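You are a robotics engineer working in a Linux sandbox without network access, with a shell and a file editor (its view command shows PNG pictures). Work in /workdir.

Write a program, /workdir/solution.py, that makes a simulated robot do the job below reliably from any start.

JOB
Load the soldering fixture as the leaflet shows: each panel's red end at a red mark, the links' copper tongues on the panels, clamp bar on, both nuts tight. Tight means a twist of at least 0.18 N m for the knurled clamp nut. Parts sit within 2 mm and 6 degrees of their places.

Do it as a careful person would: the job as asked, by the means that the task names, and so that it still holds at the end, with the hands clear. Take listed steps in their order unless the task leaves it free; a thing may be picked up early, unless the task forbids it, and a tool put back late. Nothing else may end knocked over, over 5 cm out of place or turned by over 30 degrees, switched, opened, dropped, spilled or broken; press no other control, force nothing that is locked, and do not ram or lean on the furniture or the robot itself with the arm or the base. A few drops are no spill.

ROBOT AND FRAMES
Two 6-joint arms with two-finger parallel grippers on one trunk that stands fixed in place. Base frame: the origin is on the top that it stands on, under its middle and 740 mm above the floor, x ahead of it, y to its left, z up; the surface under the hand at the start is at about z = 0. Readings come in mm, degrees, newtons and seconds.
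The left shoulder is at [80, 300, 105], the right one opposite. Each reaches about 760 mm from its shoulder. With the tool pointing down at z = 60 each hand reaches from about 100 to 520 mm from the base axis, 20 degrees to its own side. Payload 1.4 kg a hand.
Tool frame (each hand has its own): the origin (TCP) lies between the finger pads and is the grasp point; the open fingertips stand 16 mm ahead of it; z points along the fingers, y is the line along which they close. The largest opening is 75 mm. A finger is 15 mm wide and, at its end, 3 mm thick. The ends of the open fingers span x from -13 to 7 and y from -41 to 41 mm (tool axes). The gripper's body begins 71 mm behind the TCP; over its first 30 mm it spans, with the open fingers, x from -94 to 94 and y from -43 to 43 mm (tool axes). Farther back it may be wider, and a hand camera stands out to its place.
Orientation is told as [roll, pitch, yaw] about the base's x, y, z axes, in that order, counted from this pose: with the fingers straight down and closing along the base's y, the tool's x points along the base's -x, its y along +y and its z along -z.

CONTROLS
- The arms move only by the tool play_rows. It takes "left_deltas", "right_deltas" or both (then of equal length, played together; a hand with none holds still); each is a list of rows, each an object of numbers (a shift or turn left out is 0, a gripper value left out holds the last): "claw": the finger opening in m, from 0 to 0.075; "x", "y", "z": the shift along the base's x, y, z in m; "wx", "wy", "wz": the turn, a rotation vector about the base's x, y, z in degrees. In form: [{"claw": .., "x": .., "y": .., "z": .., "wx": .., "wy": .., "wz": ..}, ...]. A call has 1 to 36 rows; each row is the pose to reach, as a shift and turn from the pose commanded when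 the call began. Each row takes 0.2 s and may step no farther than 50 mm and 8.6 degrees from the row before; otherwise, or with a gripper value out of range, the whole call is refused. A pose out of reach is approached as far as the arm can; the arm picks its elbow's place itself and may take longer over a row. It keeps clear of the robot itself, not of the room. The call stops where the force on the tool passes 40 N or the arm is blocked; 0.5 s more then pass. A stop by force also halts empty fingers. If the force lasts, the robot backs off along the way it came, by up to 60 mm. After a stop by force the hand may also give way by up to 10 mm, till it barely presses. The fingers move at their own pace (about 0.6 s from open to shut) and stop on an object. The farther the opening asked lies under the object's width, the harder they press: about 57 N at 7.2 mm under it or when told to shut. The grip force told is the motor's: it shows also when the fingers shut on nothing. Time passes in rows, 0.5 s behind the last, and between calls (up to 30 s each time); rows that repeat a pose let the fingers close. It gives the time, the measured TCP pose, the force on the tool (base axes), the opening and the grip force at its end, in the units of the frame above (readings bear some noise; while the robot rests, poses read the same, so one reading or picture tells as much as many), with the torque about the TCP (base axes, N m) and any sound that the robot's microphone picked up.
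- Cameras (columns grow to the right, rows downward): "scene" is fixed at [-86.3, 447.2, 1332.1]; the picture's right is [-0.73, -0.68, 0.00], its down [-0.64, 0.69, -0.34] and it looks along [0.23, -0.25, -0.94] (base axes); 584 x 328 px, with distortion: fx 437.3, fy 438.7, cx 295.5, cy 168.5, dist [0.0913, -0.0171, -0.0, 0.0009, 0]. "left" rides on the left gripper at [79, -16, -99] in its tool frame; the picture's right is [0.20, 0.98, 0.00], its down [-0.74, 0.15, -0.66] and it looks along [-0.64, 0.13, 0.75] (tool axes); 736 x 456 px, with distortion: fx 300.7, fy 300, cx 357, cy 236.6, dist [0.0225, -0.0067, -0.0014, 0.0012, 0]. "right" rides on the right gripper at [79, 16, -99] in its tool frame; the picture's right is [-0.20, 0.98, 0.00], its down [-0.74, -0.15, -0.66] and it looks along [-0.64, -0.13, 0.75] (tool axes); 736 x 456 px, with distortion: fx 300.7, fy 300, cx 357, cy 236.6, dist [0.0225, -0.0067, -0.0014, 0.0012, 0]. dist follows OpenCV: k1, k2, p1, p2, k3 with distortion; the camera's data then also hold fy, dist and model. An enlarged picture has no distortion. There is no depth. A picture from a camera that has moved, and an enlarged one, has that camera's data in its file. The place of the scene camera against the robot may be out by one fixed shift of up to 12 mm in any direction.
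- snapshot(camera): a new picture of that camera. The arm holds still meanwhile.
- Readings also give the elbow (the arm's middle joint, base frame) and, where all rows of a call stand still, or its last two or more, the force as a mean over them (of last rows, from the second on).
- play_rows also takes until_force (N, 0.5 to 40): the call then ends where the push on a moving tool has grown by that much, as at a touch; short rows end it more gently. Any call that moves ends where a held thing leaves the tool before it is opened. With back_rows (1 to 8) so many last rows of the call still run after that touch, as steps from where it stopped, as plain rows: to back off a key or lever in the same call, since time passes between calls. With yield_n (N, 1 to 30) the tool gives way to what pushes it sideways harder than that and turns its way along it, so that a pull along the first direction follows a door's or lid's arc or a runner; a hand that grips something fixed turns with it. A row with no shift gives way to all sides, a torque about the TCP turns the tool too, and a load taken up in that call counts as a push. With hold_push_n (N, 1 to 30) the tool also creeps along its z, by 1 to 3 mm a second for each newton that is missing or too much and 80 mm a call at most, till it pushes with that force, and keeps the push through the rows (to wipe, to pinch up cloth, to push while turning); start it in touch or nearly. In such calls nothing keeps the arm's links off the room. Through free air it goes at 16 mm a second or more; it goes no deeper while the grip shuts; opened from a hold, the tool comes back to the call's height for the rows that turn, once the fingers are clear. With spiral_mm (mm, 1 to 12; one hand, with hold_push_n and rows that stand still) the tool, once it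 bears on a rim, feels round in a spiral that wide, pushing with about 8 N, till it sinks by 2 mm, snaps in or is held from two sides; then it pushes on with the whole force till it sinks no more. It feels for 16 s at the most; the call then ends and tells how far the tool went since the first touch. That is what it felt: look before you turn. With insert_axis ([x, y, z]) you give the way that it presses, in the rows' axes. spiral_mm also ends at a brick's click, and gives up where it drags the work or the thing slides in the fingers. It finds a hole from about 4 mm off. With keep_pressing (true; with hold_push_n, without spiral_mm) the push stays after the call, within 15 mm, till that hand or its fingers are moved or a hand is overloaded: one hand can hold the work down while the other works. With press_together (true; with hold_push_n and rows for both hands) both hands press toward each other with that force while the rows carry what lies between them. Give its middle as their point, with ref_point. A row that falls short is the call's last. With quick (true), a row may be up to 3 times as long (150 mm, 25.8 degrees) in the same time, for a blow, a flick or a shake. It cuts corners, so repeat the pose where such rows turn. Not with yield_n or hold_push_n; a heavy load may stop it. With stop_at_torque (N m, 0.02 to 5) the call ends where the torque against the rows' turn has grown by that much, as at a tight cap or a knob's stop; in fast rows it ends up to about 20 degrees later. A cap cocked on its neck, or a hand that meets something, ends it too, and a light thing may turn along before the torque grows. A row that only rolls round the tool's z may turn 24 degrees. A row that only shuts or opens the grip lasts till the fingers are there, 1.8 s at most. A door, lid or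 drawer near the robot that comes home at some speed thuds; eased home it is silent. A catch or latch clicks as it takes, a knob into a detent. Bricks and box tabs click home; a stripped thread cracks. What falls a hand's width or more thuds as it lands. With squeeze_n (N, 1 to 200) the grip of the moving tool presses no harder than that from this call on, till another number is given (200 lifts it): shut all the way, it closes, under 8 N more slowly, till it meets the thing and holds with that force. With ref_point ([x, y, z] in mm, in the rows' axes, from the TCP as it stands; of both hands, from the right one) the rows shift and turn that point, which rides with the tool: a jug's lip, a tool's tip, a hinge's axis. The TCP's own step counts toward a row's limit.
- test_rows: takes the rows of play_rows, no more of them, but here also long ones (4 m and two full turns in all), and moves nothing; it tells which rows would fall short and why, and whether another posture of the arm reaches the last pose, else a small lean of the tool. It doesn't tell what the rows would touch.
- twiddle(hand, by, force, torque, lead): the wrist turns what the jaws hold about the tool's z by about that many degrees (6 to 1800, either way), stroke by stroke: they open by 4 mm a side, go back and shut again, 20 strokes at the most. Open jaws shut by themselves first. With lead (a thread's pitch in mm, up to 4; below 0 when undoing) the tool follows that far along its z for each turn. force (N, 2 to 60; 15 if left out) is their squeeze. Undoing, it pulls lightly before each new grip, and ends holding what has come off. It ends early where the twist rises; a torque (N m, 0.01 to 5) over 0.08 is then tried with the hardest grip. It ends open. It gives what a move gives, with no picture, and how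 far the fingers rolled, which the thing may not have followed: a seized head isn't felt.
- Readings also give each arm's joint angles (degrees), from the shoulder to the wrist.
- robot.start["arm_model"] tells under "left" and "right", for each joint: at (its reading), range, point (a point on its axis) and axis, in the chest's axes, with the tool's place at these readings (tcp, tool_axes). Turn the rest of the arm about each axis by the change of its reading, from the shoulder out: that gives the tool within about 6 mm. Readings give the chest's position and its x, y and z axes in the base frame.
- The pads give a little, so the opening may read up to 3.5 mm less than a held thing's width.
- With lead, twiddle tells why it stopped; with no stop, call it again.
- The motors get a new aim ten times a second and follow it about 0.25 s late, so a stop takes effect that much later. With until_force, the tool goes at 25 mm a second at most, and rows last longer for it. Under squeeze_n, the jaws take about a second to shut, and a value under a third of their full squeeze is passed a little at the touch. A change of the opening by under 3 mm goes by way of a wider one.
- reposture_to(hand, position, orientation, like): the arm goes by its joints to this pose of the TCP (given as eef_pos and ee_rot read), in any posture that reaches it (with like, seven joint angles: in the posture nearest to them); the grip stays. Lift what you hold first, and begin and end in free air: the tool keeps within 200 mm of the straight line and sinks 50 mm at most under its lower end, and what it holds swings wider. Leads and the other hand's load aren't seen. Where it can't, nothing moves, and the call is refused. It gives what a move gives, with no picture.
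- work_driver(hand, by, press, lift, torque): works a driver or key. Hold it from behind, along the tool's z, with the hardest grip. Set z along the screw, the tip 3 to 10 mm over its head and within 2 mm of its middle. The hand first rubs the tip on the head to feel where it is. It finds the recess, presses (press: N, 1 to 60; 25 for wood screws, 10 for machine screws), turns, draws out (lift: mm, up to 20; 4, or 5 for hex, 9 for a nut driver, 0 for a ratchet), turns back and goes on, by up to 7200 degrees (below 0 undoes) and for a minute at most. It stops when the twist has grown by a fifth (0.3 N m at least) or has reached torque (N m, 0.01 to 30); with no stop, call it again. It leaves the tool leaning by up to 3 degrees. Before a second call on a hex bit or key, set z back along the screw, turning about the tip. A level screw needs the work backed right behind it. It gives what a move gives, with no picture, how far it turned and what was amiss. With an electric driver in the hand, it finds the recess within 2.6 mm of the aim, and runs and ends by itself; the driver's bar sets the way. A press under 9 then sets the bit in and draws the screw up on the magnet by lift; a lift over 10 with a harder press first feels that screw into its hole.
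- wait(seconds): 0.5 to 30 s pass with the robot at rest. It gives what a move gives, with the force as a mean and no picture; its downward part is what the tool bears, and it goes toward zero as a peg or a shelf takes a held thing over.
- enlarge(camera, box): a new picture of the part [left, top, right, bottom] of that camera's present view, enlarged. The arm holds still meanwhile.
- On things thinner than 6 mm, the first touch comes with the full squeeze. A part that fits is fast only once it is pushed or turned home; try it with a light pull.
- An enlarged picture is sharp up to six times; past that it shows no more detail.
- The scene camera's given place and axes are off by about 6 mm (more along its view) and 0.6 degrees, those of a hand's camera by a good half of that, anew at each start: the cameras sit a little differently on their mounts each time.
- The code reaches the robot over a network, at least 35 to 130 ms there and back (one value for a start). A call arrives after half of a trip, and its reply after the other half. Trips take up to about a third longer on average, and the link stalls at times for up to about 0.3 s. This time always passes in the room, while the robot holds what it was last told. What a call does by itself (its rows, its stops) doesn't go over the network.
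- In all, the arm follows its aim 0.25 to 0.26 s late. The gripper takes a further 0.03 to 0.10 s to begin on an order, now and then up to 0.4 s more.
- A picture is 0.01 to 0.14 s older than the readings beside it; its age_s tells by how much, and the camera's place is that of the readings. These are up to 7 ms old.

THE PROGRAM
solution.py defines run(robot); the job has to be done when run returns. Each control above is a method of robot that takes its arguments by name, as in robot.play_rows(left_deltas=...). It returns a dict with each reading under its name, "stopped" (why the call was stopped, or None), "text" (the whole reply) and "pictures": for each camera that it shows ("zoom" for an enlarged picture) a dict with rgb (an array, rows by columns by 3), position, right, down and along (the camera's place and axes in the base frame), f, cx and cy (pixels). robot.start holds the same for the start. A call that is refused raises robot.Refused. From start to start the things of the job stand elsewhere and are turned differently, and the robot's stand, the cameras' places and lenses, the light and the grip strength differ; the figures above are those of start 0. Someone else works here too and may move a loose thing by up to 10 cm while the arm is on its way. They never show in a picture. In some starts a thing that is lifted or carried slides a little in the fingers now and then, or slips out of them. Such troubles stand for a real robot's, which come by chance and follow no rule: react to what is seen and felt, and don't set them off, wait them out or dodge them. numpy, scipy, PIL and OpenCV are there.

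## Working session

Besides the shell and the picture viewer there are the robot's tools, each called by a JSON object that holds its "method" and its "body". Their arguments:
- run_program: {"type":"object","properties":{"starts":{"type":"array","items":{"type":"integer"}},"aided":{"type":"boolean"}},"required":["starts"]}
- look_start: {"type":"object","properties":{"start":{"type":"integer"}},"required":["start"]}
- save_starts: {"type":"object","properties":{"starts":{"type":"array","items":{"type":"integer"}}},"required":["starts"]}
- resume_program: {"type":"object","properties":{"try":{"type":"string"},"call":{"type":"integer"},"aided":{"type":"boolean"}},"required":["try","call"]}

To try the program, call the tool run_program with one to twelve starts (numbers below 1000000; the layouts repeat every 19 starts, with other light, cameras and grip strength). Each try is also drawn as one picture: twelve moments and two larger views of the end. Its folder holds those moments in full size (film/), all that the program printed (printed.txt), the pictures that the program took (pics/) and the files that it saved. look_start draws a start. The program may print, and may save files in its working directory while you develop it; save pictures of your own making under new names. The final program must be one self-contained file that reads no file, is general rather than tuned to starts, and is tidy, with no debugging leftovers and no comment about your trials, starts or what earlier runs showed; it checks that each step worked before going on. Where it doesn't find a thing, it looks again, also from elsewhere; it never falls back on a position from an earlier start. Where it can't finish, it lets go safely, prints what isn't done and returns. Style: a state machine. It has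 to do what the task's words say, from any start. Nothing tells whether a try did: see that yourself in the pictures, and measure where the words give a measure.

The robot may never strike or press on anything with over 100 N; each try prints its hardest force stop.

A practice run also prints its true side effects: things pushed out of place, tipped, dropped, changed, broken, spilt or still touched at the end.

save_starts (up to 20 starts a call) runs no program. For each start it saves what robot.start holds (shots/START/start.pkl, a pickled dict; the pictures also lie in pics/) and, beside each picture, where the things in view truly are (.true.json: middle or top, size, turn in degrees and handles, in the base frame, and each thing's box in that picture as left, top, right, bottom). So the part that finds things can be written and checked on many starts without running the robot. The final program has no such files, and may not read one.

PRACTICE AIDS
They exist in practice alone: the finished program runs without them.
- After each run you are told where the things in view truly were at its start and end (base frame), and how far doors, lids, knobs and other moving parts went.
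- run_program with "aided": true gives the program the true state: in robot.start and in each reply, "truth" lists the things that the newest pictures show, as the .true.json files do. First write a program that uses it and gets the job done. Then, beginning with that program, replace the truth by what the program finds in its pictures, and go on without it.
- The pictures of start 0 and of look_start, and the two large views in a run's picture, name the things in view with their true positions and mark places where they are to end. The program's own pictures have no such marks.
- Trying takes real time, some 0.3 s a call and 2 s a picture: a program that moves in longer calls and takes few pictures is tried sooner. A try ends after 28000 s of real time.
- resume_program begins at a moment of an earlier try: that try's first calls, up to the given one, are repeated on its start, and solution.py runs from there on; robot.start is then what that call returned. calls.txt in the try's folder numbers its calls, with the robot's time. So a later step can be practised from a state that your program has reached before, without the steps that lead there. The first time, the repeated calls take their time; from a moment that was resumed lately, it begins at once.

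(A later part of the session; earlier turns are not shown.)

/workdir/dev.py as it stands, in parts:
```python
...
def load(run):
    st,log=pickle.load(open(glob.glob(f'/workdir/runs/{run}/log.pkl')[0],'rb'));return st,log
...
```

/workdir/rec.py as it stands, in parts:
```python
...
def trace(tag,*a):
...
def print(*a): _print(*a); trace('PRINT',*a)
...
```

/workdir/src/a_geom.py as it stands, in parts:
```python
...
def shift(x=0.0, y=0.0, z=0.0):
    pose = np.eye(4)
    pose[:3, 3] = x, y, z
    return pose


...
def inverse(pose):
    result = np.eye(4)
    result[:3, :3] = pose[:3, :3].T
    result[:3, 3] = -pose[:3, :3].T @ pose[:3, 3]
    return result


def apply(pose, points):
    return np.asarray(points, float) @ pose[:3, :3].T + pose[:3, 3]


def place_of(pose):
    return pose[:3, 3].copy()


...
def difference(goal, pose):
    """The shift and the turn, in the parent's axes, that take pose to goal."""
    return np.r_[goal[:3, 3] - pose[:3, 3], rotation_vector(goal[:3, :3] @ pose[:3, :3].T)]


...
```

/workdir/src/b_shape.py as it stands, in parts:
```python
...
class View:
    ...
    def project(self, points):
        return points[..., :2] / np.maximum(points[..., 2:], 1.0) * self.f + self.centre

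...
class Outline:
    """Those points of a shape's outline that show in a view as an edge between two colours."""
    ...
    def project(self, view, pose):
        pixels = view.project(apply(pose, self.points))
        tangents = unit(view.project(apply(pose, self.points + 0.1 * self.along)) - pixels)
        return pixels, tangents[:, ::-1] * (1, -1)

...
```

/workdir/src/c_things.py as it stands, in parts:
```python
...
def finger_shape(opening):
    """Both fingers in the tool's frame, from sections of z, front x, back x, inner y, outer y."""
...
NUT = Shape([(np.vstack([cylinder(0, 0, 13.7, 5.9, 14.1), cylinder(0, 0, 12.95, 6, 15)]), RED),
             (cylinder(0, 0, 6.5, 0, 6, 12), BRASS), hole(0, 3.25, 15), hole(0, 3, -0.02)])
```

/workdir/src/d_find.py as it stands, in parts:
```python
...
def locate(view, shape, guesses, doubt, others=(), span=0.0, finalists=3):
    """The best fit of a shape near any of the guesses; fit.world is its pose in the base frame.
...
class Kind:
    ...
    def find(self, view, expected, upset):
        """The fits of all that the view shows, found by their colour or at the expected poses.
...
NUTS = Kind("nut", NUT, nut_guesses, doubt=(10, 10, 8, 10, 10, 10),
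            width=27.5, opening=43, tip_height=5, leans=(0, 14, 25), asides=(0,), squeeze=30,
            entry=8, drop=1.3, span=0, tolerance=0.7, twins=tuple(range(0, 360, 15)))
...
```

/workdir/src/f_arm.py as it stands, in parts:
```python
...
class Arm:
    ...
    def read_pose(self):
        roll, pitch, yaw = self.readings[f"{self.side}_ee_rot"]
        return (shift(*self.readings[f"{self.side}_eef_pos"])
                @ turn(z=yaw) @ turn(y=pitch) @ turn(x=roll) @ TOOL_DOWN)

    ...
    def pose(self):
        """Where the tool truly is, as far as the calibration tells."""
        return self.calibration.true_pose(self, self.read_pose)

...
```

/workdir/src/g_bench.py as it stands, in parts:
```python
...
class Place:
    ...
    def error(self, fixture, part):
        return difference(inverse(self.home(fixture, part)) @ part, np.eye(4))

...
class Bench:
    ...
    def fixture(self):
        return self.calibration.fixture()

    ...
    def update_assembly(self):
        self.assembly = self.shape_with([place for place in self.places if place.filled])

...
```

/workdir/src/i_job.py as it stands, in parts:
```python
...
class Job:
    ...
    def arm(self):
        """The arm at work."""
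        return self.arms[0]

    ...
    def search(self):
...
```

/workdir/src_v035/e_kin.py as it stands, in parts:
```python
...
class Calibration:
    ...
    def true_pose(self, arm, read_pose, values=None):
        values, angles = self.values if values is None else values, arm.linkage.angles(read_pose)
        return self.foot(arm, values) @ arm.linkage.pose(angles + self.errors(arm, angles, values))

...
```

```bash
cd /workdir && ls runs/070_start113/pics/*.png | xargs -n1 basename | sort -n | tail -72 | tr '\n' ' '; echo; grep -v test_rows runs/070_start113/calls.txt | sed -n '/^4[89][0-9] /,/^590 /p' | awk '{printf "%s %s %s| ", $1,$2,substr($4,1,4)} END{print ""}'; cat runs/070_start113/pics/650_zoom.json
```

```text
423_right.png 426_left.png 428_left.png 432_right.png 438_zoom.png 445_zoom.png 453_left.png 457_zoom.png 463_zoom.png 465_zoom.png 467_zoom.png 469_zoom.png 471_zoom.png 473_zoom.png 475_zoom.png 477_zoom.png 480_zoom.png 484_zoom.png 496_left.png 501_zoom.png 509_zoom.png 512_zoom.png 514_zoom.png 516_zoom.png 518_zoom.png 520_zoom.png 522_zoom.png 528_zoom.png 570_left.png 592_zoom.png 597_zoom.png 599_zoom.png 601_zoom.png 603_zoom.png 605_zoom.png 607_zoom.png 611_zoom.png 621_left.png 626_zoom.png 633_zoom.png 635_zoom.png 637_zoom.png 639_zoom.png 641_zoom.png 643_zoom.png 645_zoom.png 650_zoom.png 667_left.png 670_left.png 672_left.png 674_left.png 676_left.png 678_left.png 681_left.png 684_left.png 686_left.png 688_left.png 690_left.png 693_right.png 695_right.png 697_right.png 700_left.png 703_left.png 724_left.png 737_zoom.png 742_zoom.png 744_zoom.png 746_zoom.png 748_zoom.png 750_zoom.png 752_zoom.png 757_zoom.png 
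480 659.1 play| 481 659.1 enla| 482 660.2 play| 483 661.8 play| 484 663.3 play| 485 664.3 play| 486 665.3 play| 521 669.4 play| 522 671.0 play| 523 671.0 snap| 524 673.3 play| 543 676.0 play| 544 676.0 enla| 545 677.1 play| 546 678.6 play| 547 679.6 play| 548 681.4 play| 549 681.5 enla| 550 683.9 play| 551 683.9 enla| 552 686.4 play| 553 686.4 enla| 554 688.8 play| 555 688.8 enla| 556 691.4 play| 557 691.5 enla| 558 693.9 play| 559 694.0 enla| 560 696.1 play| 561 698.8 play| 562 699.8 play| 563 699.9 enla| 564 700.9 play| 565 702.6 play| 566 703.5 play| 567 704.5 play| 570 706.5 play| 571 709.5 play| 572 709.6 snap| 573 712.6 play| 576 714.0 play| 577 714.1 enla| 578 715.2 play| 579 716.0 play| 580 716.8 play| 581 718.2 play| 582 719.1 play| 583 721.7 play| 584 721.8 enla| 585 724.8 play| 586 724.9 enla| 587 728.0 play| 588 728.1 enla| 589 731.4 play| 590 731.4 enla| 
{"position": [131.6, 198.3, 129.1], "right": [-0.2251, 0.9723, -0.0624], "down": [0.6865, 0.2037, 0.6981], "along": [0.6915, 0.1143, -0.7133], "f": 481.3, "cx": 365.7, "cy": 280.6, "age_s": 0.118}
```

```bash
cd /workdir && grep -v test_rows runs/070_start113/calls.txt | sed -n '/^42[0-9] /,/^481 /p' | awk '{printf "%s %s %s| ", $1,$2,substr($4,1,4)} END{print ""}'; python3 - <<'P'
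import cv2,numpy as np,glob
ims=[]
for n in (475,477,480,484,496,501):
    f=glob.glob(f'runs/070_start113/pics/{n}_*.png')[0]; im=cv2.resize(cv2.imread(f),(640,396)); cv2.putText(im,str(n),(4,20),0,0.7,(0,255,255),2); ims.append(im)
cv2.imwrite('view/m.png',np.vstack([np.hstack(ims[i:i+2]) for i in (0,2,4)]))
P
```

```text
420 582.6 enla| 421 585.2 play| 422 585.2 enla| 423 588.1 play| 424 588.1 enla| 425 590.7 play| 426 590.8 enla| 427 593.4 play| 428 593.5 enla| 429 596.4 play| 430 596.5 enla| 431 599.3 play| 432 599.4 enla| 433 603.4 play| 434 603.5 enla| 435 606.5 play| 436 608.6 play| 437 609.4 play| 438 609.5 enla| 439 610.6 play| 440 612.1 play| 441 613.7 play| 442 614.7 play| 443 615.7 play| 448 618.0 play| 449 619.5 play| 450 619.6 snap| 451 622.6 play| 453 626.1 play| 454 627.3 play| 455 627.4 enla| 456 628.2 play| 457 629.0 play| 458 629.8 play| 459 630.5 play| 460 631.9 play| 461 632.9 play| 462 634.5 play| 463 634.6 enla| 464 637.7 play| 465 637.8 enla| 466 640.5 play| 467 640.6 enla| 468 644.1 play| 469 644.2 enla| 470 646.9 play| 471 647.0 enla| 472 649.6 play| 473 649.7 enla| 474 652.5 play| 475 652.5 enla| 476 654.8 play| 479 658.1 play| 480 659.1 play| 481 659.1 enla| 
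```

View /workdir/view/m.png

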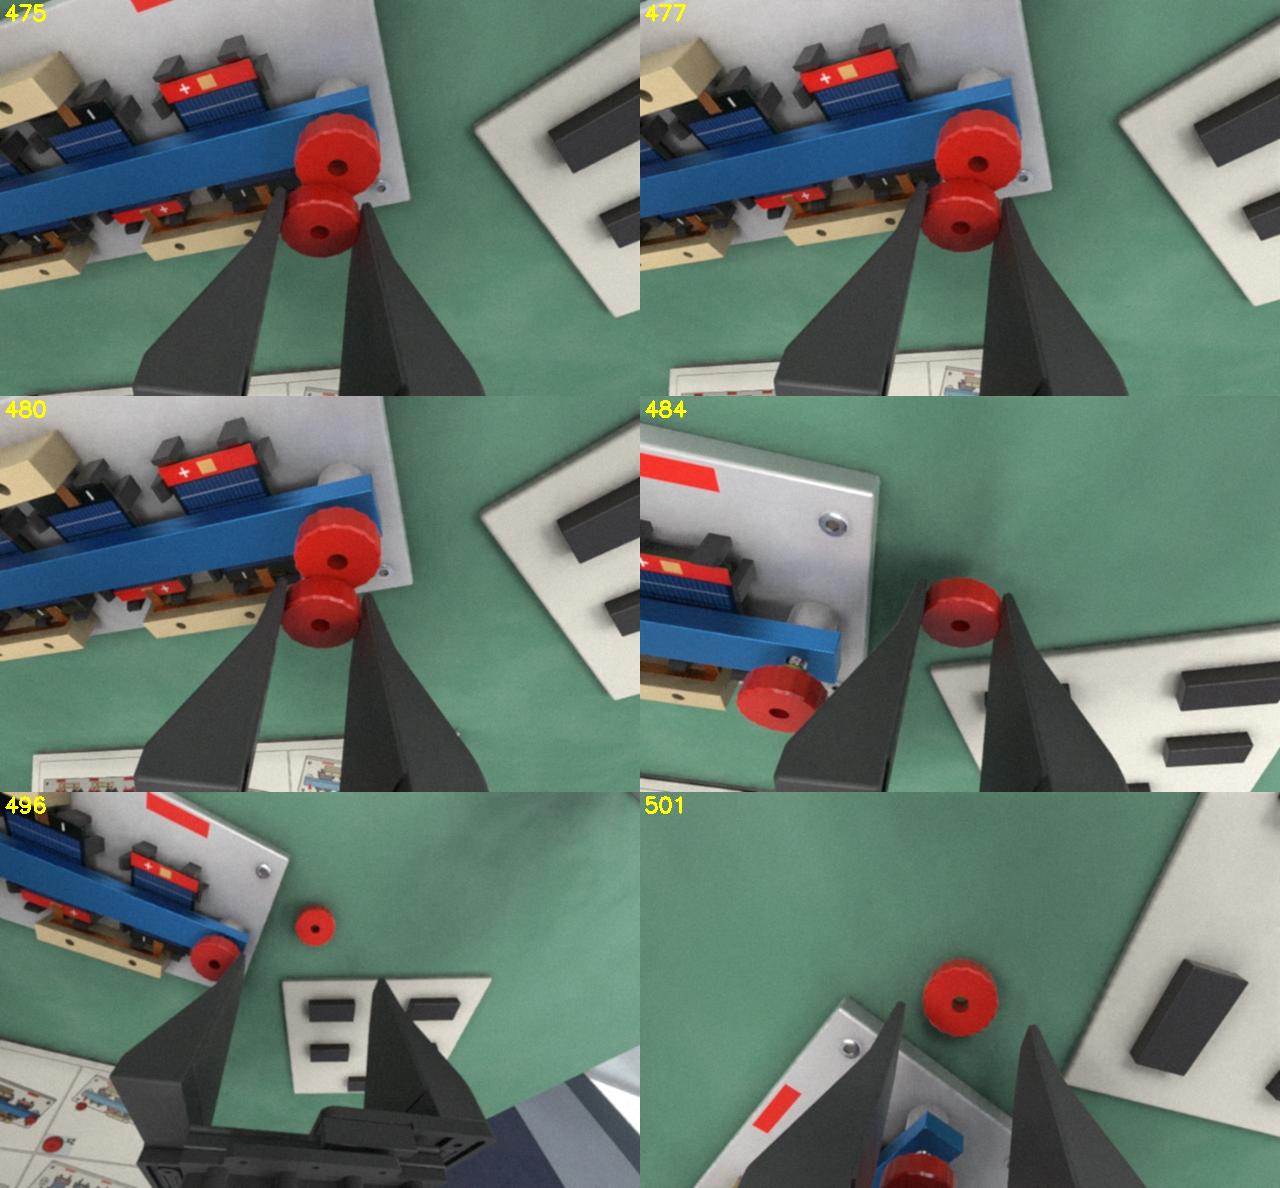

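```bash
cd /workdir && ls runs/070_start113/pics/*.png | xargs -n1 basename | sort -n | awk -F_ '$1>330 && $1<424' | tr '\n' ' '
```

```text
332_zoom.png 333_zoom.png 336_zoom.png 341_right.png 345_zoom.png 354_zoom.png 364_left.png 368_zoom.png 375_zoom.png 377_zoom.png 379_zoom.png 381_zoom.png 383_zoom.png 385_zoom.png 388_zoom.png 392_left.png 395_left.png 397_left.png 399_left.png 401_left.png 403_left.png 407_left.png 410_left.png 412_left.png 414_left.png 417_left.png 421_right.png 423_right.png 
```

```bash
cd /workdir && python3 - <<'P'
import cv2,numpy as np,glob
ims=[]
for n in (385,388,392,395):
    f=glob.glob(f'runs/070_start113/pics/{n}_*.png')[0]; im=cv2.resize(cv2.imread(f),(736,456)); cv2.putText(im,str(n),(4,20),0,0.7,(0,255,255),2); ims.append(im)
cv2.imwrite('view/m.png',np.vstack([np.hstack(ims[i:i+2]) for i in (0,2)]))
P
grep -n "^def locate" -A32 src/*.py | cut -d- -f3-; grep -n "^def good" -A4 src/*.py | cut -d- -f3-
```

```text
src/d_find.py:8:def locate(view, shape, guesses, doubt, others=(), span=0.0, finalists=3):
    """The best fit of a shape near any of the guesses; fit.world is its pose in the base frame.

    others: (shape, pose) of what may hide it or lie behind it. span: how far round to search.
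    """
    to_camera = inverse(view.pose)
    if shape is BAR and guesses:
        _, aside, above = apply(inverse(guesses[0]), place_of(view.pose))
        shape = BAR_FROM_ABOVE if abs(aside) < 8 + 0.19 * above else BAR
    others = view.fingers + [(other, to_camera @ pose) for other, pose in others]
    steps = np.linspace(-span, span, 2 * round(span / 2.5) + 1)
    shifts = np.array(list(itertools.product(steps, steps, [0.0]))) @ to_camera[:3, :3].T
    starts = []
    for guess in guesses:
        guess = to_camera @ guess
        outline = Outline(view, shape, guess, others, spacing=9)
        if len(outline) >= 6:
            scale = view.f / np.median(apply(guess, outline.points)[:, 2])
            for rank, (offset, merit) in enumerate(outline.best_shifts(view, guess, shifts, max(1.5 * scale, 1.5))):
                starts.append((rank, -merit, scale, guess, shift(*offset) @ guess))
    fits = []
    for rank, _, scale, guess, start in sorted(starts, key=lambda entry: entry[:2])[:finalists]:
        if rank and any(fit.share > 0.88 for fit in fits):
            break
        reaches = [round(max(mm * scale, least)) for mm, least in ((4, 6), (2, 4), (1, 3), (0, 3))]
        fit = Fit(view, shape, guess, doubt, others, reaches, start, spacing=np.clip(2.5 * scale, 3, 7))
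        fit.world = view.pose @ fit.pose
        fits.append(fit)
    return max(fits, key=lambda fit: fit.merit, default=None)


def good(fit, share=0.7, count=25):
    return fit is not None and fit.share >= share and fit.count >= count
src/d_find.py:39:def good(fit, share=0.7, count=25):
    return fit is not None and fit.share >= share and fit.count >= count


def patch_outlines(view, material, height):
```

View /workdir/view/m.png

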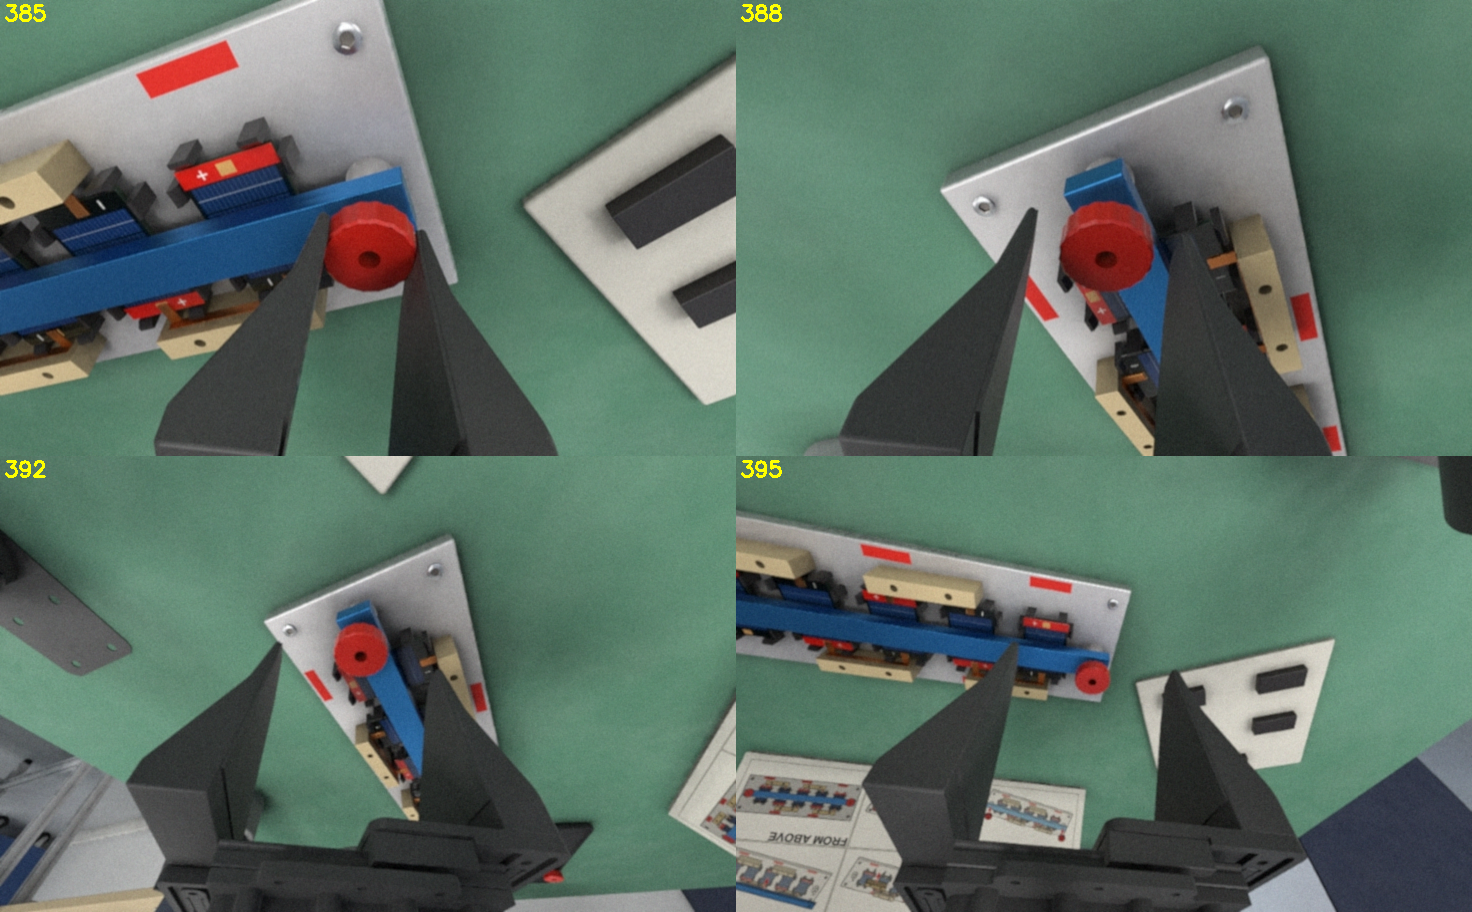

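```bash
cd /workdir && cat > load_ck.py <<'P'
import pickle,io,sys,types,json,glob,cv2,numpy as np
m=types.ModuleType('sol'); sys.modules['sol']=m
exec('\n\n'.join(open(f).read() for f in sorted(glob.glob('/workdir/src/*.py'))),m.__dict__); g=m.__dict__
g['trace']=lambda *a:None
np.set_printoptions(precision=2,suppress=True,linewidth=200)
class U(pickle.Unpickler):
    def persistent_load(s,i): return None if i=='REC' else g['KINDS'][int(i[1:])] if i[0]=='K' else None if i=='V' else g[i[1:]]
def cks(run): return pickle.load(open(f'/workdir/runs/{run}/ck.pkl','rb'))
def job_at(ck,n):
    job=U(io.BytesIO(ck[n][1])).load(); job.bench.update_assembly(); return job
def pic(run,n):
    f=glob.glob(f'/workdir/runs/{run}/pics/{n:03d}_*.png')[0]; p=json.load(open(f[:-3]+'json')); p['rgb']=cv2.imread(f)[:,:,::-1]; return g['View'](p)
globals().update({k:v for k,v in g.items() if not k.startswith('__')})
P
sed -n 60,125p src/e_kin.py; sed -n 1,75p src/f_arm.py
```

```text
class Calibration:
    """The fixture's place and both arms' errors, fitted to the hands' sightings of the fixture.

    An arm's values: six joint offsets, two sags, and a shift and a tilt of its foot.
    """

    ARM_DOUBT = (0.7, 0.6, 0.6, 2.5, 2.5, 3.5, 0.5, 0.3, 20, 20, 20, 0.3, 1.0)
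    SIGHTING_DOUBT = np.array([1.0, 1.0, 1.0, 0.25, 0.25, 0.25])
    START_DOUBT = 1.8     # of the TCP's read place in the pose that the arm starts in
    SLOTS = {"left": slice(3, 16), "right": slice(16, 29)}

    def __init__(self):
        self.doubt = np.array((30, 30, 6) + 2 * self.ARM_DOUBT)
        self.prior, self.values = np.zeros((2, len(self.doubt)))
        self.clues, self.slopes, self.postures = [], [], []

    def begin(self, fixture, arms):
        self.prior[:3] = self.values[:3] = *fixture[:2, 3], yaw_of(fixture)
        for arm in arms:
            self.solve(functools.partial(self.start_misses, arm))

    def fixture(self, values=None):
        x, y, yaw = (self.values if values is None else values)[:3]
        return shift(x, y) @ turn(z=yaw)

    def foot(self, arm, values):
        return moved(np.eye(4), np.r_[values[self.SLOTS[arm.side]][8:], 0])

    def errors(self, arm, angles, values):
        """True minus read joint angles: a fixed part, and a sag that grows with the arm's reach."""
        own = values[self.SLOTS[arm.side]]
        upper, fore = np.sin(np.radians([angles[1], angles[1] + angles[2]]))
        return own[:6] + [0, own[6] * (upper + fore - 1.2), own[7] * (fore - 0.9), 0, 0, 0]

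    def true_pose(self, arm, read_pose, values=None):
        values, angles = self.values if values is None else values, arm.linkage.angles(read_pose)
        return self.foot(arm, values) @ arm.linkage.pose(angles + self.errors(arm, angles, values))

    def read_angles(self, arm, true_pose):
        angles = arm.linkage.angles(inverse(self.foot(arm, self.values)) @ true_pose)
        return angles - self.errors(arm, angles, self.values)

    def start_misses(self, arm, values):
        return difference(arm.start_pose, self.true_pose(arm, arm.start_pose, values))[:3] / self.START_DOUBT

    def sighting_misses(self, arm, read_pose, tool_on_fixture, values):
        seen = self.fixture(values) @ tool_on_fixture
        return difference(seen, self.true_pose(arm, read_pose, values)) / self.SIGHTING_DOUBT

    def add(self, arm, tool_on_fixture):
        angles = arm.linkage.angles(arm.read_pose)
        if not any(other is arm and np.abs(old - angles).max() < 8 for other, old in self.postures):
            self.postures.append((arm, angles))
            self.solve(functools.partial(self.sighting_misses, arm, arm.read_pose, tool_on_fixture))
            trace("calib", arm.side, self.clues[-1](self.values), self.values[:3], self.values[self.SLOTS[arm.side]])

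    def solve(self, clue):
        """Fits the values anew with one more clue: a function of them that should give zeros."""
        steps = np.eye(len(self.values)) / 10
        self.clues.append(clue)
        self.slopes.append(10 * np.transpose([clue(self.values + step) for step in steps] - clue(self.values)))
        jacobian = np.vstack(self.slopes + [np.diag(1 / self.doubt)])
        for _ in range(4):
            misses = [known(self.values) for known in self.clues] + [(self.values - self.prior) / self.doubt]
            self.values = self.values - np.linalg.lstsq(jacobian, np.concatenate(misses), rcond=None)[0]
# ----------------------------------------------------------------------------------------------
# One arm with its gripper and camera.
# ----------------------------------------------------------------------------------------------

FINGER_TIP = 16.0
FULL_OPENING = 75.0
ROAMING_HEIGHT = 80.0     # of an empty hand's TCP
CLEAR_OF_TRUNK = 180.0    # the x beyond which a hand cannot meet the beam that carries the arms
LEAFLET_FOOT = 410.0      # the x beyond which the leaflet's board may stand
LEAFLET_SLOPE = 0.53      # at which that board leans back


class Setback(Exception):
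    """A step did not work; the state machine lets go, looks again and retries."""


class Stopped(Setback):
    """A move ended early: the hand met something, or lost what it held."""


def overhang(pose):
    """How far the gripper's body reaches into the space where the leaflet may stand."""
    corners = apply(pose, box(-94, 94, -72, 72, -71, -101))
    return max(0.0, (corners[:, 0] - LEAFLET_SLOPE * corners[:, 2]).max() - LEAFLET_FOOT)


class Arm:
    def __init__(self, robot, side, readings, calibration):
        self.robot, self.side, self.readings, self.calibration = robot, side, readings, calibration
        self.linkage = Linkage(robot.start["arm_model"][side], robot.start["chest position"])
        self.outward = math.copysign(1, self.linkage.base[1])
        self.start_pose, self.failed_poses = self.read_pose, []
        self.lens = View(robot.start["pictures"][side])
        self.given_mount = self.mount = inverse(self.read_pose) @ self.lens.read_pose

    @property
    def read_pose(self):
        roll, pitch, yaw = self.readings[f"{self.side}_ee_rot"]
        return (shift(*self.readings[f"{self.side}_eef_pos"])
                @ turn(z=yaw) @ turn(y=pitch) @ turn(x=roll) @ TOOL_DOWN)

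    @property
    def pose(self):
        """Where the tool truly is, as far as the calibration tells."""
        return self.calibration.true_pose(self, self.read_pose)

    @property
    def opening(self):
        return self.readings[f"{self.side}_grip_width"]

    @property
    def force(self):
        return np.array(self.readings[f"{self.side}_force"])

    @property
    def torque(self):
        return np.array(self.readings[f"{self.side}_wrist_torque"])

    @property
    def tip_torque(self):
        return self.torque - np.cross(self.pose[:3, 2] * FINGER_TIP / 1000, self.force)

    @property
    def twist(self):
        """The torque against a clockwise turn about the vertical, in N m."""
        return self.torque[2]

    def angles_for(self, pose):
        return self.calibration.read_angles(self, pose)

    def as_read(self, pose):
        return self.linkage.pose(self.angles_for(pose))

    def margin(self, pose):
        return self.linkage.margin(self.angles_for(pose))
```

```bash
cd /workdir && cat > t113.py <<'P'
from load_ck import *
ck=cks('071_start113'); n=[k for k,v in ck.items() if v[0]=='TIGHTEN'][0]; job=job_at(ck,n); arm=job.arm; b=job.bench; print(arm.side, job.place.name)
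def view_of(n,opening):
    v=pic('070_start113',n); rp=v.read_pose@inverse(arm.given_mount); v.pose=b.calibration.true_pose(arm,rp)@arm.mount
    v.fingers=[(finger_shape(opening+0.01),inverse(arm.mount))]; return v
v=view_of(388,43); nut=job.place.pose@shift(z=6)
for span in (7.5,25):
    fit=locate(v,b.assembly,[b.fixture],(8,8,8,1.5,1.5,1.5),[(NUT,b.fixture@nut)],span)
    print('fixture',fit.share,fit.count,difference(fit.world,b.fixture),fit.spread, apply(inverse(b.fixture@nut),place_of(fit.world@nut)))
    fx=fit.world
    for doubt in ((0.2,0.2,4,.5,.5,1),(1,1,4,1,1,1),(3,3,4,3,3,1)):
        f=locate(v,NUT,[fx@nut],doubt,[(b.assembly,fx)]); print('  nut',f.share,f.count,job.place.error(fx,f.world))
im=cv2.resize(v.rgb.astype(np.uint8)[:,:,::-1],None,fx=2,fy=2)
for sh,p,o,c in ((b.assembly,fit.pose,[(NUT,f.pose)],(0,255,0)),(NUT,inverse(v.pose)@fx@nut,[(b.assembly,fit.pose)],(0,255,255))):
    ol=Outline(v,sh,p,v.fingers+o,3)
    for q in ol.project(v,p)[0]: cv2.circle(im,(int(2*q[0]+1),int(2*q[1]+1)),1,c,-1)
cv2.imwrite('view/m.png',im)
for n in (392,395):
    v=view_of(n,75); print(n,[(place_of(f.world),f.share,f.count) for f in NUTS.find(v,[],True)])
P
python3 t113.py; sed -n 84,132p src/d_find.py; sed -n 182,201p src/d_find.py
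```

```text
left nut beside panel 1
fixture 0.7552083333333334 290 [-1.71 -0.75 -0.68  0.04  0.71 -0.59] [0.21 0.19 0.31 0.22 0.19 0.1 ] [ 0.41 -0.78 -0.59]
  nut 0.30434782608695654 14 [-0.02  0.01  5.97 -0.01 -0.02 -0.  ]
  nut 0.9615384615384616 50 [-1.2   0.46  6.06 -0.12 -0.32  0.  ]
  nut 0.9615384615384616 50 [-1.15  0.45  6.06 -0.24 -0.68 -0.  ]
fixture 0.7552083333333334 290 [-1.71 -0.75 -0.68  0.04  0.71 -0.59] [0.21 0.19 0.31 0.22 0.19 0.1 ] [ 0.41 -0.78 -0.59]
  nut 0.30434782608695654 14 [-0.02  0.01  5.97 -0.01 -0.02 -0.  ]
  nut 0.9615384615384616 50 [-1.2   0.46  6.06 -0.12 -0.32  0.  ]
  nut 0.9615384615384616 50 [-1.15  0.45  6.06 -0.24 -0.68 -0.  ]
392 []
395 []


def slants(angle, count):
    return [turn(*angle * turn(z=yaw)[:3, 0]) for yaw in np.arange(count) * 360 / count]


def panel_guesses(view):
    for pose, long, short in patches(view, CELL, 14):
        if 25 < long < 62 and 15 < short < 46:
            for slant in [np.eye(4)] + slants(20, 4):
                yield [pose @ shift(z=11) @ slant @ turn(z=yaw) for yaw in (0, 90, 180, 270)]
    for pose, long, short in patches(view, RED, 14):
        if 26 < long < 46 and short < 14:
            yield [pose @ turn(z=yaw) @ shift(x=-25.5, z=11) for yaw in (90, 270)]


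def link_guesses(view):
    for outline in patch_outlines(view, WOOD, 14):
        pose, long, short = rectangle_round(outline)
        if 45 < long < 125 and 7 < short < 60:
            for roll in (0, 90, -47, -137):     # upright, on its back, and either way on its tongues
                yield [pose @ turn(z=yaw + skew) @ shift(z=14) @ turn(x=roll) @ shift(z=-11)
                       for yaw in (0, 180) for skew in (-9, 0, 9)]
        if 125 < long + short < 280:     # links that touch: one may lie along each straight side
            corners = cv2.approxPolyDP(outline, 3.0, True)[:, 0]
            for a, b in zip(corners, np.roll(corners, 1, axis=0)):
                if length(b - a) > 45:
                    side = shift(*(a + b) / 2, 3) @ turn(z=math.degrees(math.atan2(*(b - a)[::-1])))
                    yield [side @ shift(end * (length(b - a) / 2 - 36), inward) @ turn(z=yaw)
                           for end in (-1, 1) for inward in (-8, 8) for yaw in (0, 180)]


def bar_guesses(view):
    for height, roll in ((0, 0), (BAR_SEAT, 0), (BAR_SEAT + 3, -25), (BAR_SEAT + 3, 25)):
        for pose, long, short in patches(view, BLUE, height + 8):
            if 90 < long < 420 and 14 < short < 60:
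                yield [pose @ shift(end * (long / 2 - 174), 0, height) @ turn(x=roll) for end in (-1, 1)]


def nut_guesses(view):
    for pose, long, short in patches(view, RED, 12):
        if 22 < long < 70 and 18 < short < 40:
            for x in (0,) if long < 44 else (15 - long / 2, 0, long / 2 - 15):
                yield [shift(*apply(pose, (x, 0, 13))) @ slant @ shift(z=-10) for slant in [np.eye(4)] + slants(25, 6)]
        if 22 < long < 56 and 7 < short < 44:
            yield [pose @ shift(z=7) @ turn(x=180) @ shift(z=-10)]
            yield [pose @ shift(z=16) @ turn(z=yaw) @ turn(x=90) @ shift(z=-10) for yaw in range(0, 360, 30)]


    def find(self, view, expected, upset):
        """The fits of all that the view shows, found by their colour or at the expected poses.

        upset: whether one may have fallen over.
        """
        guessed = [poses for poses in self.guesses(view) if upset or tilt_of(poses[0]) < 10]
        fits = [locate(view, self.shape, poses, self.doubt_of(poses[0]), span=10, finalists=4)
                for poses in guessed + [[pose] for pose in expected if upset or not self.has_fallen(pose)]]
        fits += [locate(view, self.shape, self.either_way(fit.world)[1:], self.doubt) for fit in fits if good(fit, 0.5)]
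        fits = [fit for fit in filter(good, fits) if fit.merit > 15]
        upright = [fit for fit in fits if not self.has_fallen(fit.world)]
        found = []
        for fit in sorted(fits, key=lambda fit: -fit.merit):
            # A link has much the same outline however it lies, so a fallen one has to fit clearly better.
            rivals = [other.share for other in upright if self is LINKS and self.gap(fit.world, other.world) < 20]
            credible = fit in upright or good(fit, max(rivals + [0.8]) + 0.07, 36)
            distinct = all(self.gap(fit.world, other.world) > 12 and self is not BARS for other in found)
            if credible and distinct and fit.spread[:2].max() < 7.5:
                found.append(fit)
        return found
```

View /workdir/view/m.png

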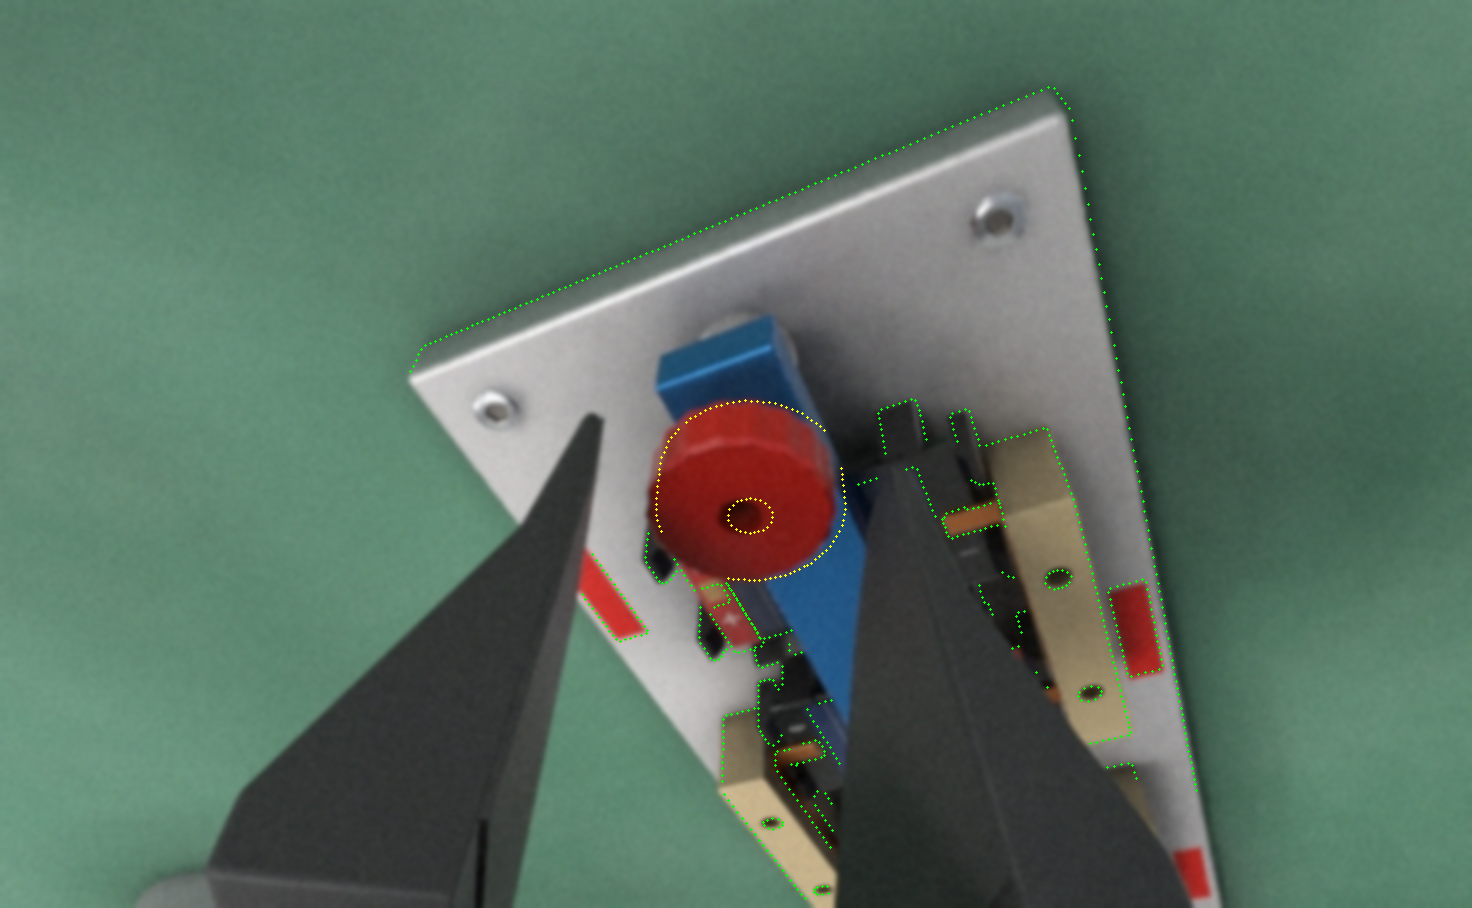

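```bash
cd /workdir && sed -n 190,263p src/h_plan.py; python3 - <<'P'
import glob,re,numpy as np
R=[]
for d in sorted(glob.glob('runs/0[5-7]*')):
    try: L=open(d+'/trace.txt').read().splitlines()
    except: continue
    for i,l in enumerate(L):
        w=l.split()
        if len(w)>3 and w[1]=='nut' and 'sh' in l:
            sh=float(re.search(r'sh([\d.]+)',l).group(1)); v=[float(x) for x in re.search(r'd\[(.*?)\]',l).group(1).split()]
            fs=[x for x in L[i-3:i] if ' fixture v' in x]
            R.append((sh,np.hypot(*v[:2]),v[2],d,w[2],fs and re.search(r'sh[\d.]+ n\d+',fs[-1]).group(0)))
R.sort(); print(len(R),np.percentile([r[0] for r in R],[0,1,5,25,50]))
for r in R[:12]: print(r)
P
```

```text
                goal = shift(*spot - UP * apply(lying, corners)[:, 2].min()) @ turn(z=yaw) @ lying
                if is_easy(arm, goal, leaning) and is_easy(arm, goal, grasp):
                    return Plan(arm, part, grasp, goal, False, RELAY_COST)
    return None


def plan_for(bench, arms, part, place, takers):
    """The move that brings a part to a place, or else nearer to it, in one of the takers' hands."""
    if part.kind.has_fallen(part.pose):
        return standing_plan(bench, takers, part)
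    ways = list(ways_to_take(bench, takers, part))
    plan = cheapest(direct_plans(bench, part, place, ways))
    if plan and plan.cost < RELAY_COST + min(cost for _, _, cost in ways):
        return plan
    return relay_plan(bench, arms, part, place, ways) or plan


def choose_plan(bench, arms, place):
    """The next move for a place, sharing the parts out so that few need a second grip."""
    parts, costs = bench.loose(place.kind), []
    for part in parts:
        ways = [] if part.kind.has_fallen(part.pose) else list(ways_to_take(bench, arms, part))
        costs.append([min([plan.cost for plan in direct_plans(bench, part, other, ways)] + [RELAY_COST])
                      for other in bench.open_places(place.kind)])
    chosen = linear_sum_assignment(np.transpose(costs))[1][0]
    order = sorted(range(len(parts)),
                   key=lambda i: (not bench.on_fixture(parts[i].pose), parts[i].jammed, i != chosen, costs[i][0]))
    return next(filter(None, (plan_for(bench, arms, parts[i], place, arms) for i in order)), None)


def shove_plan(bench, arms, bar):
    """Draws the bar aside by an end that stands free; failing that, pushes it along until one does."""
    def crowding_at(tool):
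        return crowding(bench, bar, bar.pose @ tool)

    plans = []
    for (middle, cost), end in itertools.product(grasps(BARS, bar.pose), (-1, 1)):
        grasp = shift(end * (BARS.radius - 13)) @ middle
        push = next((mm for mm in range(0, 120, 5) if crowding_at(shift(end * mm) @ grasp) < 3), IMPOSSIBLE)
        way = min((shift(y=-25), shift(y=25)), key=lambda way: crowding_at(way @ middle))
        if push:
            ahead = apply(bar.pose, [(end * (BARS.radius + push + mm), 0, 0) for mm in (0, 10, 20)])
            cost += 40 + push + 30 * np.sum(~bench.is_bare(ahead))
            grasp, way = shift(-end * (BARS.radius + 20)) @ middle, shift(end * (push + 22))
        plans += [Plan(arm, bar, grasp, bar.pose @ way, False,
                       cost + strain(arm, bar.pose, grasp) + strain(arm, bar.pose @ way, grasp)) for arm in arms]
    return cheapest(plan for plan in plans if plan.cost < IMPOSSIBLE)


def rocking_ways(arm, link):
    """For each side to which it can be done: the poses of a hand that levers a link over one fingertip."""
    options, fingertips = [], {side: shift(y=-side * (LINKS.width / 2 + 2)) for side in (1, -1)}
    for lean, yaw in itertools.product((0, 8, 16), (0, 180)):
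        grasp = turn(z=yaw) @ shift(-lean / 5, 0, lean / 12) @ turn(y=lean) @ shift(z=FINGER_TIP) @ TOOL_DOWN
        ways = [[level(link, TRAY_FLOOR + 2) @ fingertip @ turn(x=side * angle) @ inverse(fingertip) @ grasp
                 for angle in range(0, ROCKING_ANGLE + 1, 4)] for side, fingertip in fingertips.items()]
        options.append([way for way in ways if all(map(arm.can_reach, way))])
    return max(options, key=len)


def stroke_start(arm, nut):
    """The grip on a nut from which the hand can turn it clockwise the farthest."""
    def grip(yaw):
        return nut @ turn(z=yaw) @ shift(z=NUTS.tip_height + FINGER_TIP) @ TOOL_DOWN

    yaws = range(0, 360, STROKE_STEP)
    reachable = {yaw for yaw in yaws if arm.can_reach(grip(yaw))}

    def merit(yaw):
        stroke = [(yaw - STROKE_STEP * row) % 360 for row in range(STROKE_ROWS + 2)]
        rows = len(list(itertools.takewhile(reachable.__contains__, stroke)))
        return rows, -abs(arm.angles_for(grip(stroke[len(stroke) // 2]))[5])

    return grip(max(yaws, key=merit))
1123 [0.65   0.8622 0.93   0.96   0.98  ]
(0.65, np.float64(0.223606797749979), 5.9, 'runs/059_start75', 'v364', 'sh0.88 n329')
(0.65, np.float64(0.282842712474619), -0.2, 'runs/069_start114', 'v618', 'sh0.85 n220')
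(0.68, np.float64(0.3), 1.4, 'runs/071_start113', 'v364', 'sh0.84 n259')
(0.8, np.float64(0.2), 2.0, 'runs/069_start102', 'v637', 'sh0.92 n185')
(0.8, np.float64(0.31622776601683794), 2.1, 'runs/053_start39', 'v634', 'sh0.78 n201')
(0.82, np.float64(0.4), 4.0, 'runs/053_start39', 'v616', 'sh0.77 n196')
(0.83, np.float64(0.4), 0.7, 'runs/053_start39', 'v649', 'sh0.76 n204')
(0.83, np.float64(0.4), 5.4, 'runs/053_start39', 'v602', 'sh0.78 n193')
(0.84, np.float64(0.31622776601683794), 2.3, 'runs/069_start114', 'v565', 'sh0.84 n285')
(0.85, np.float64(0.1), 1.0, 'runs/069_start102', 'v647', 'sh0.91 n183')
(0.85, np.float64(0.223606797749979), 5.5, 'runs/053_start41', 'v514', 'sh0.92 n426')
(0.86, np.float64(0.31622776601683794), 2.2, 'runs/071_start113', 'v353', 'sh0.81 n250')
```

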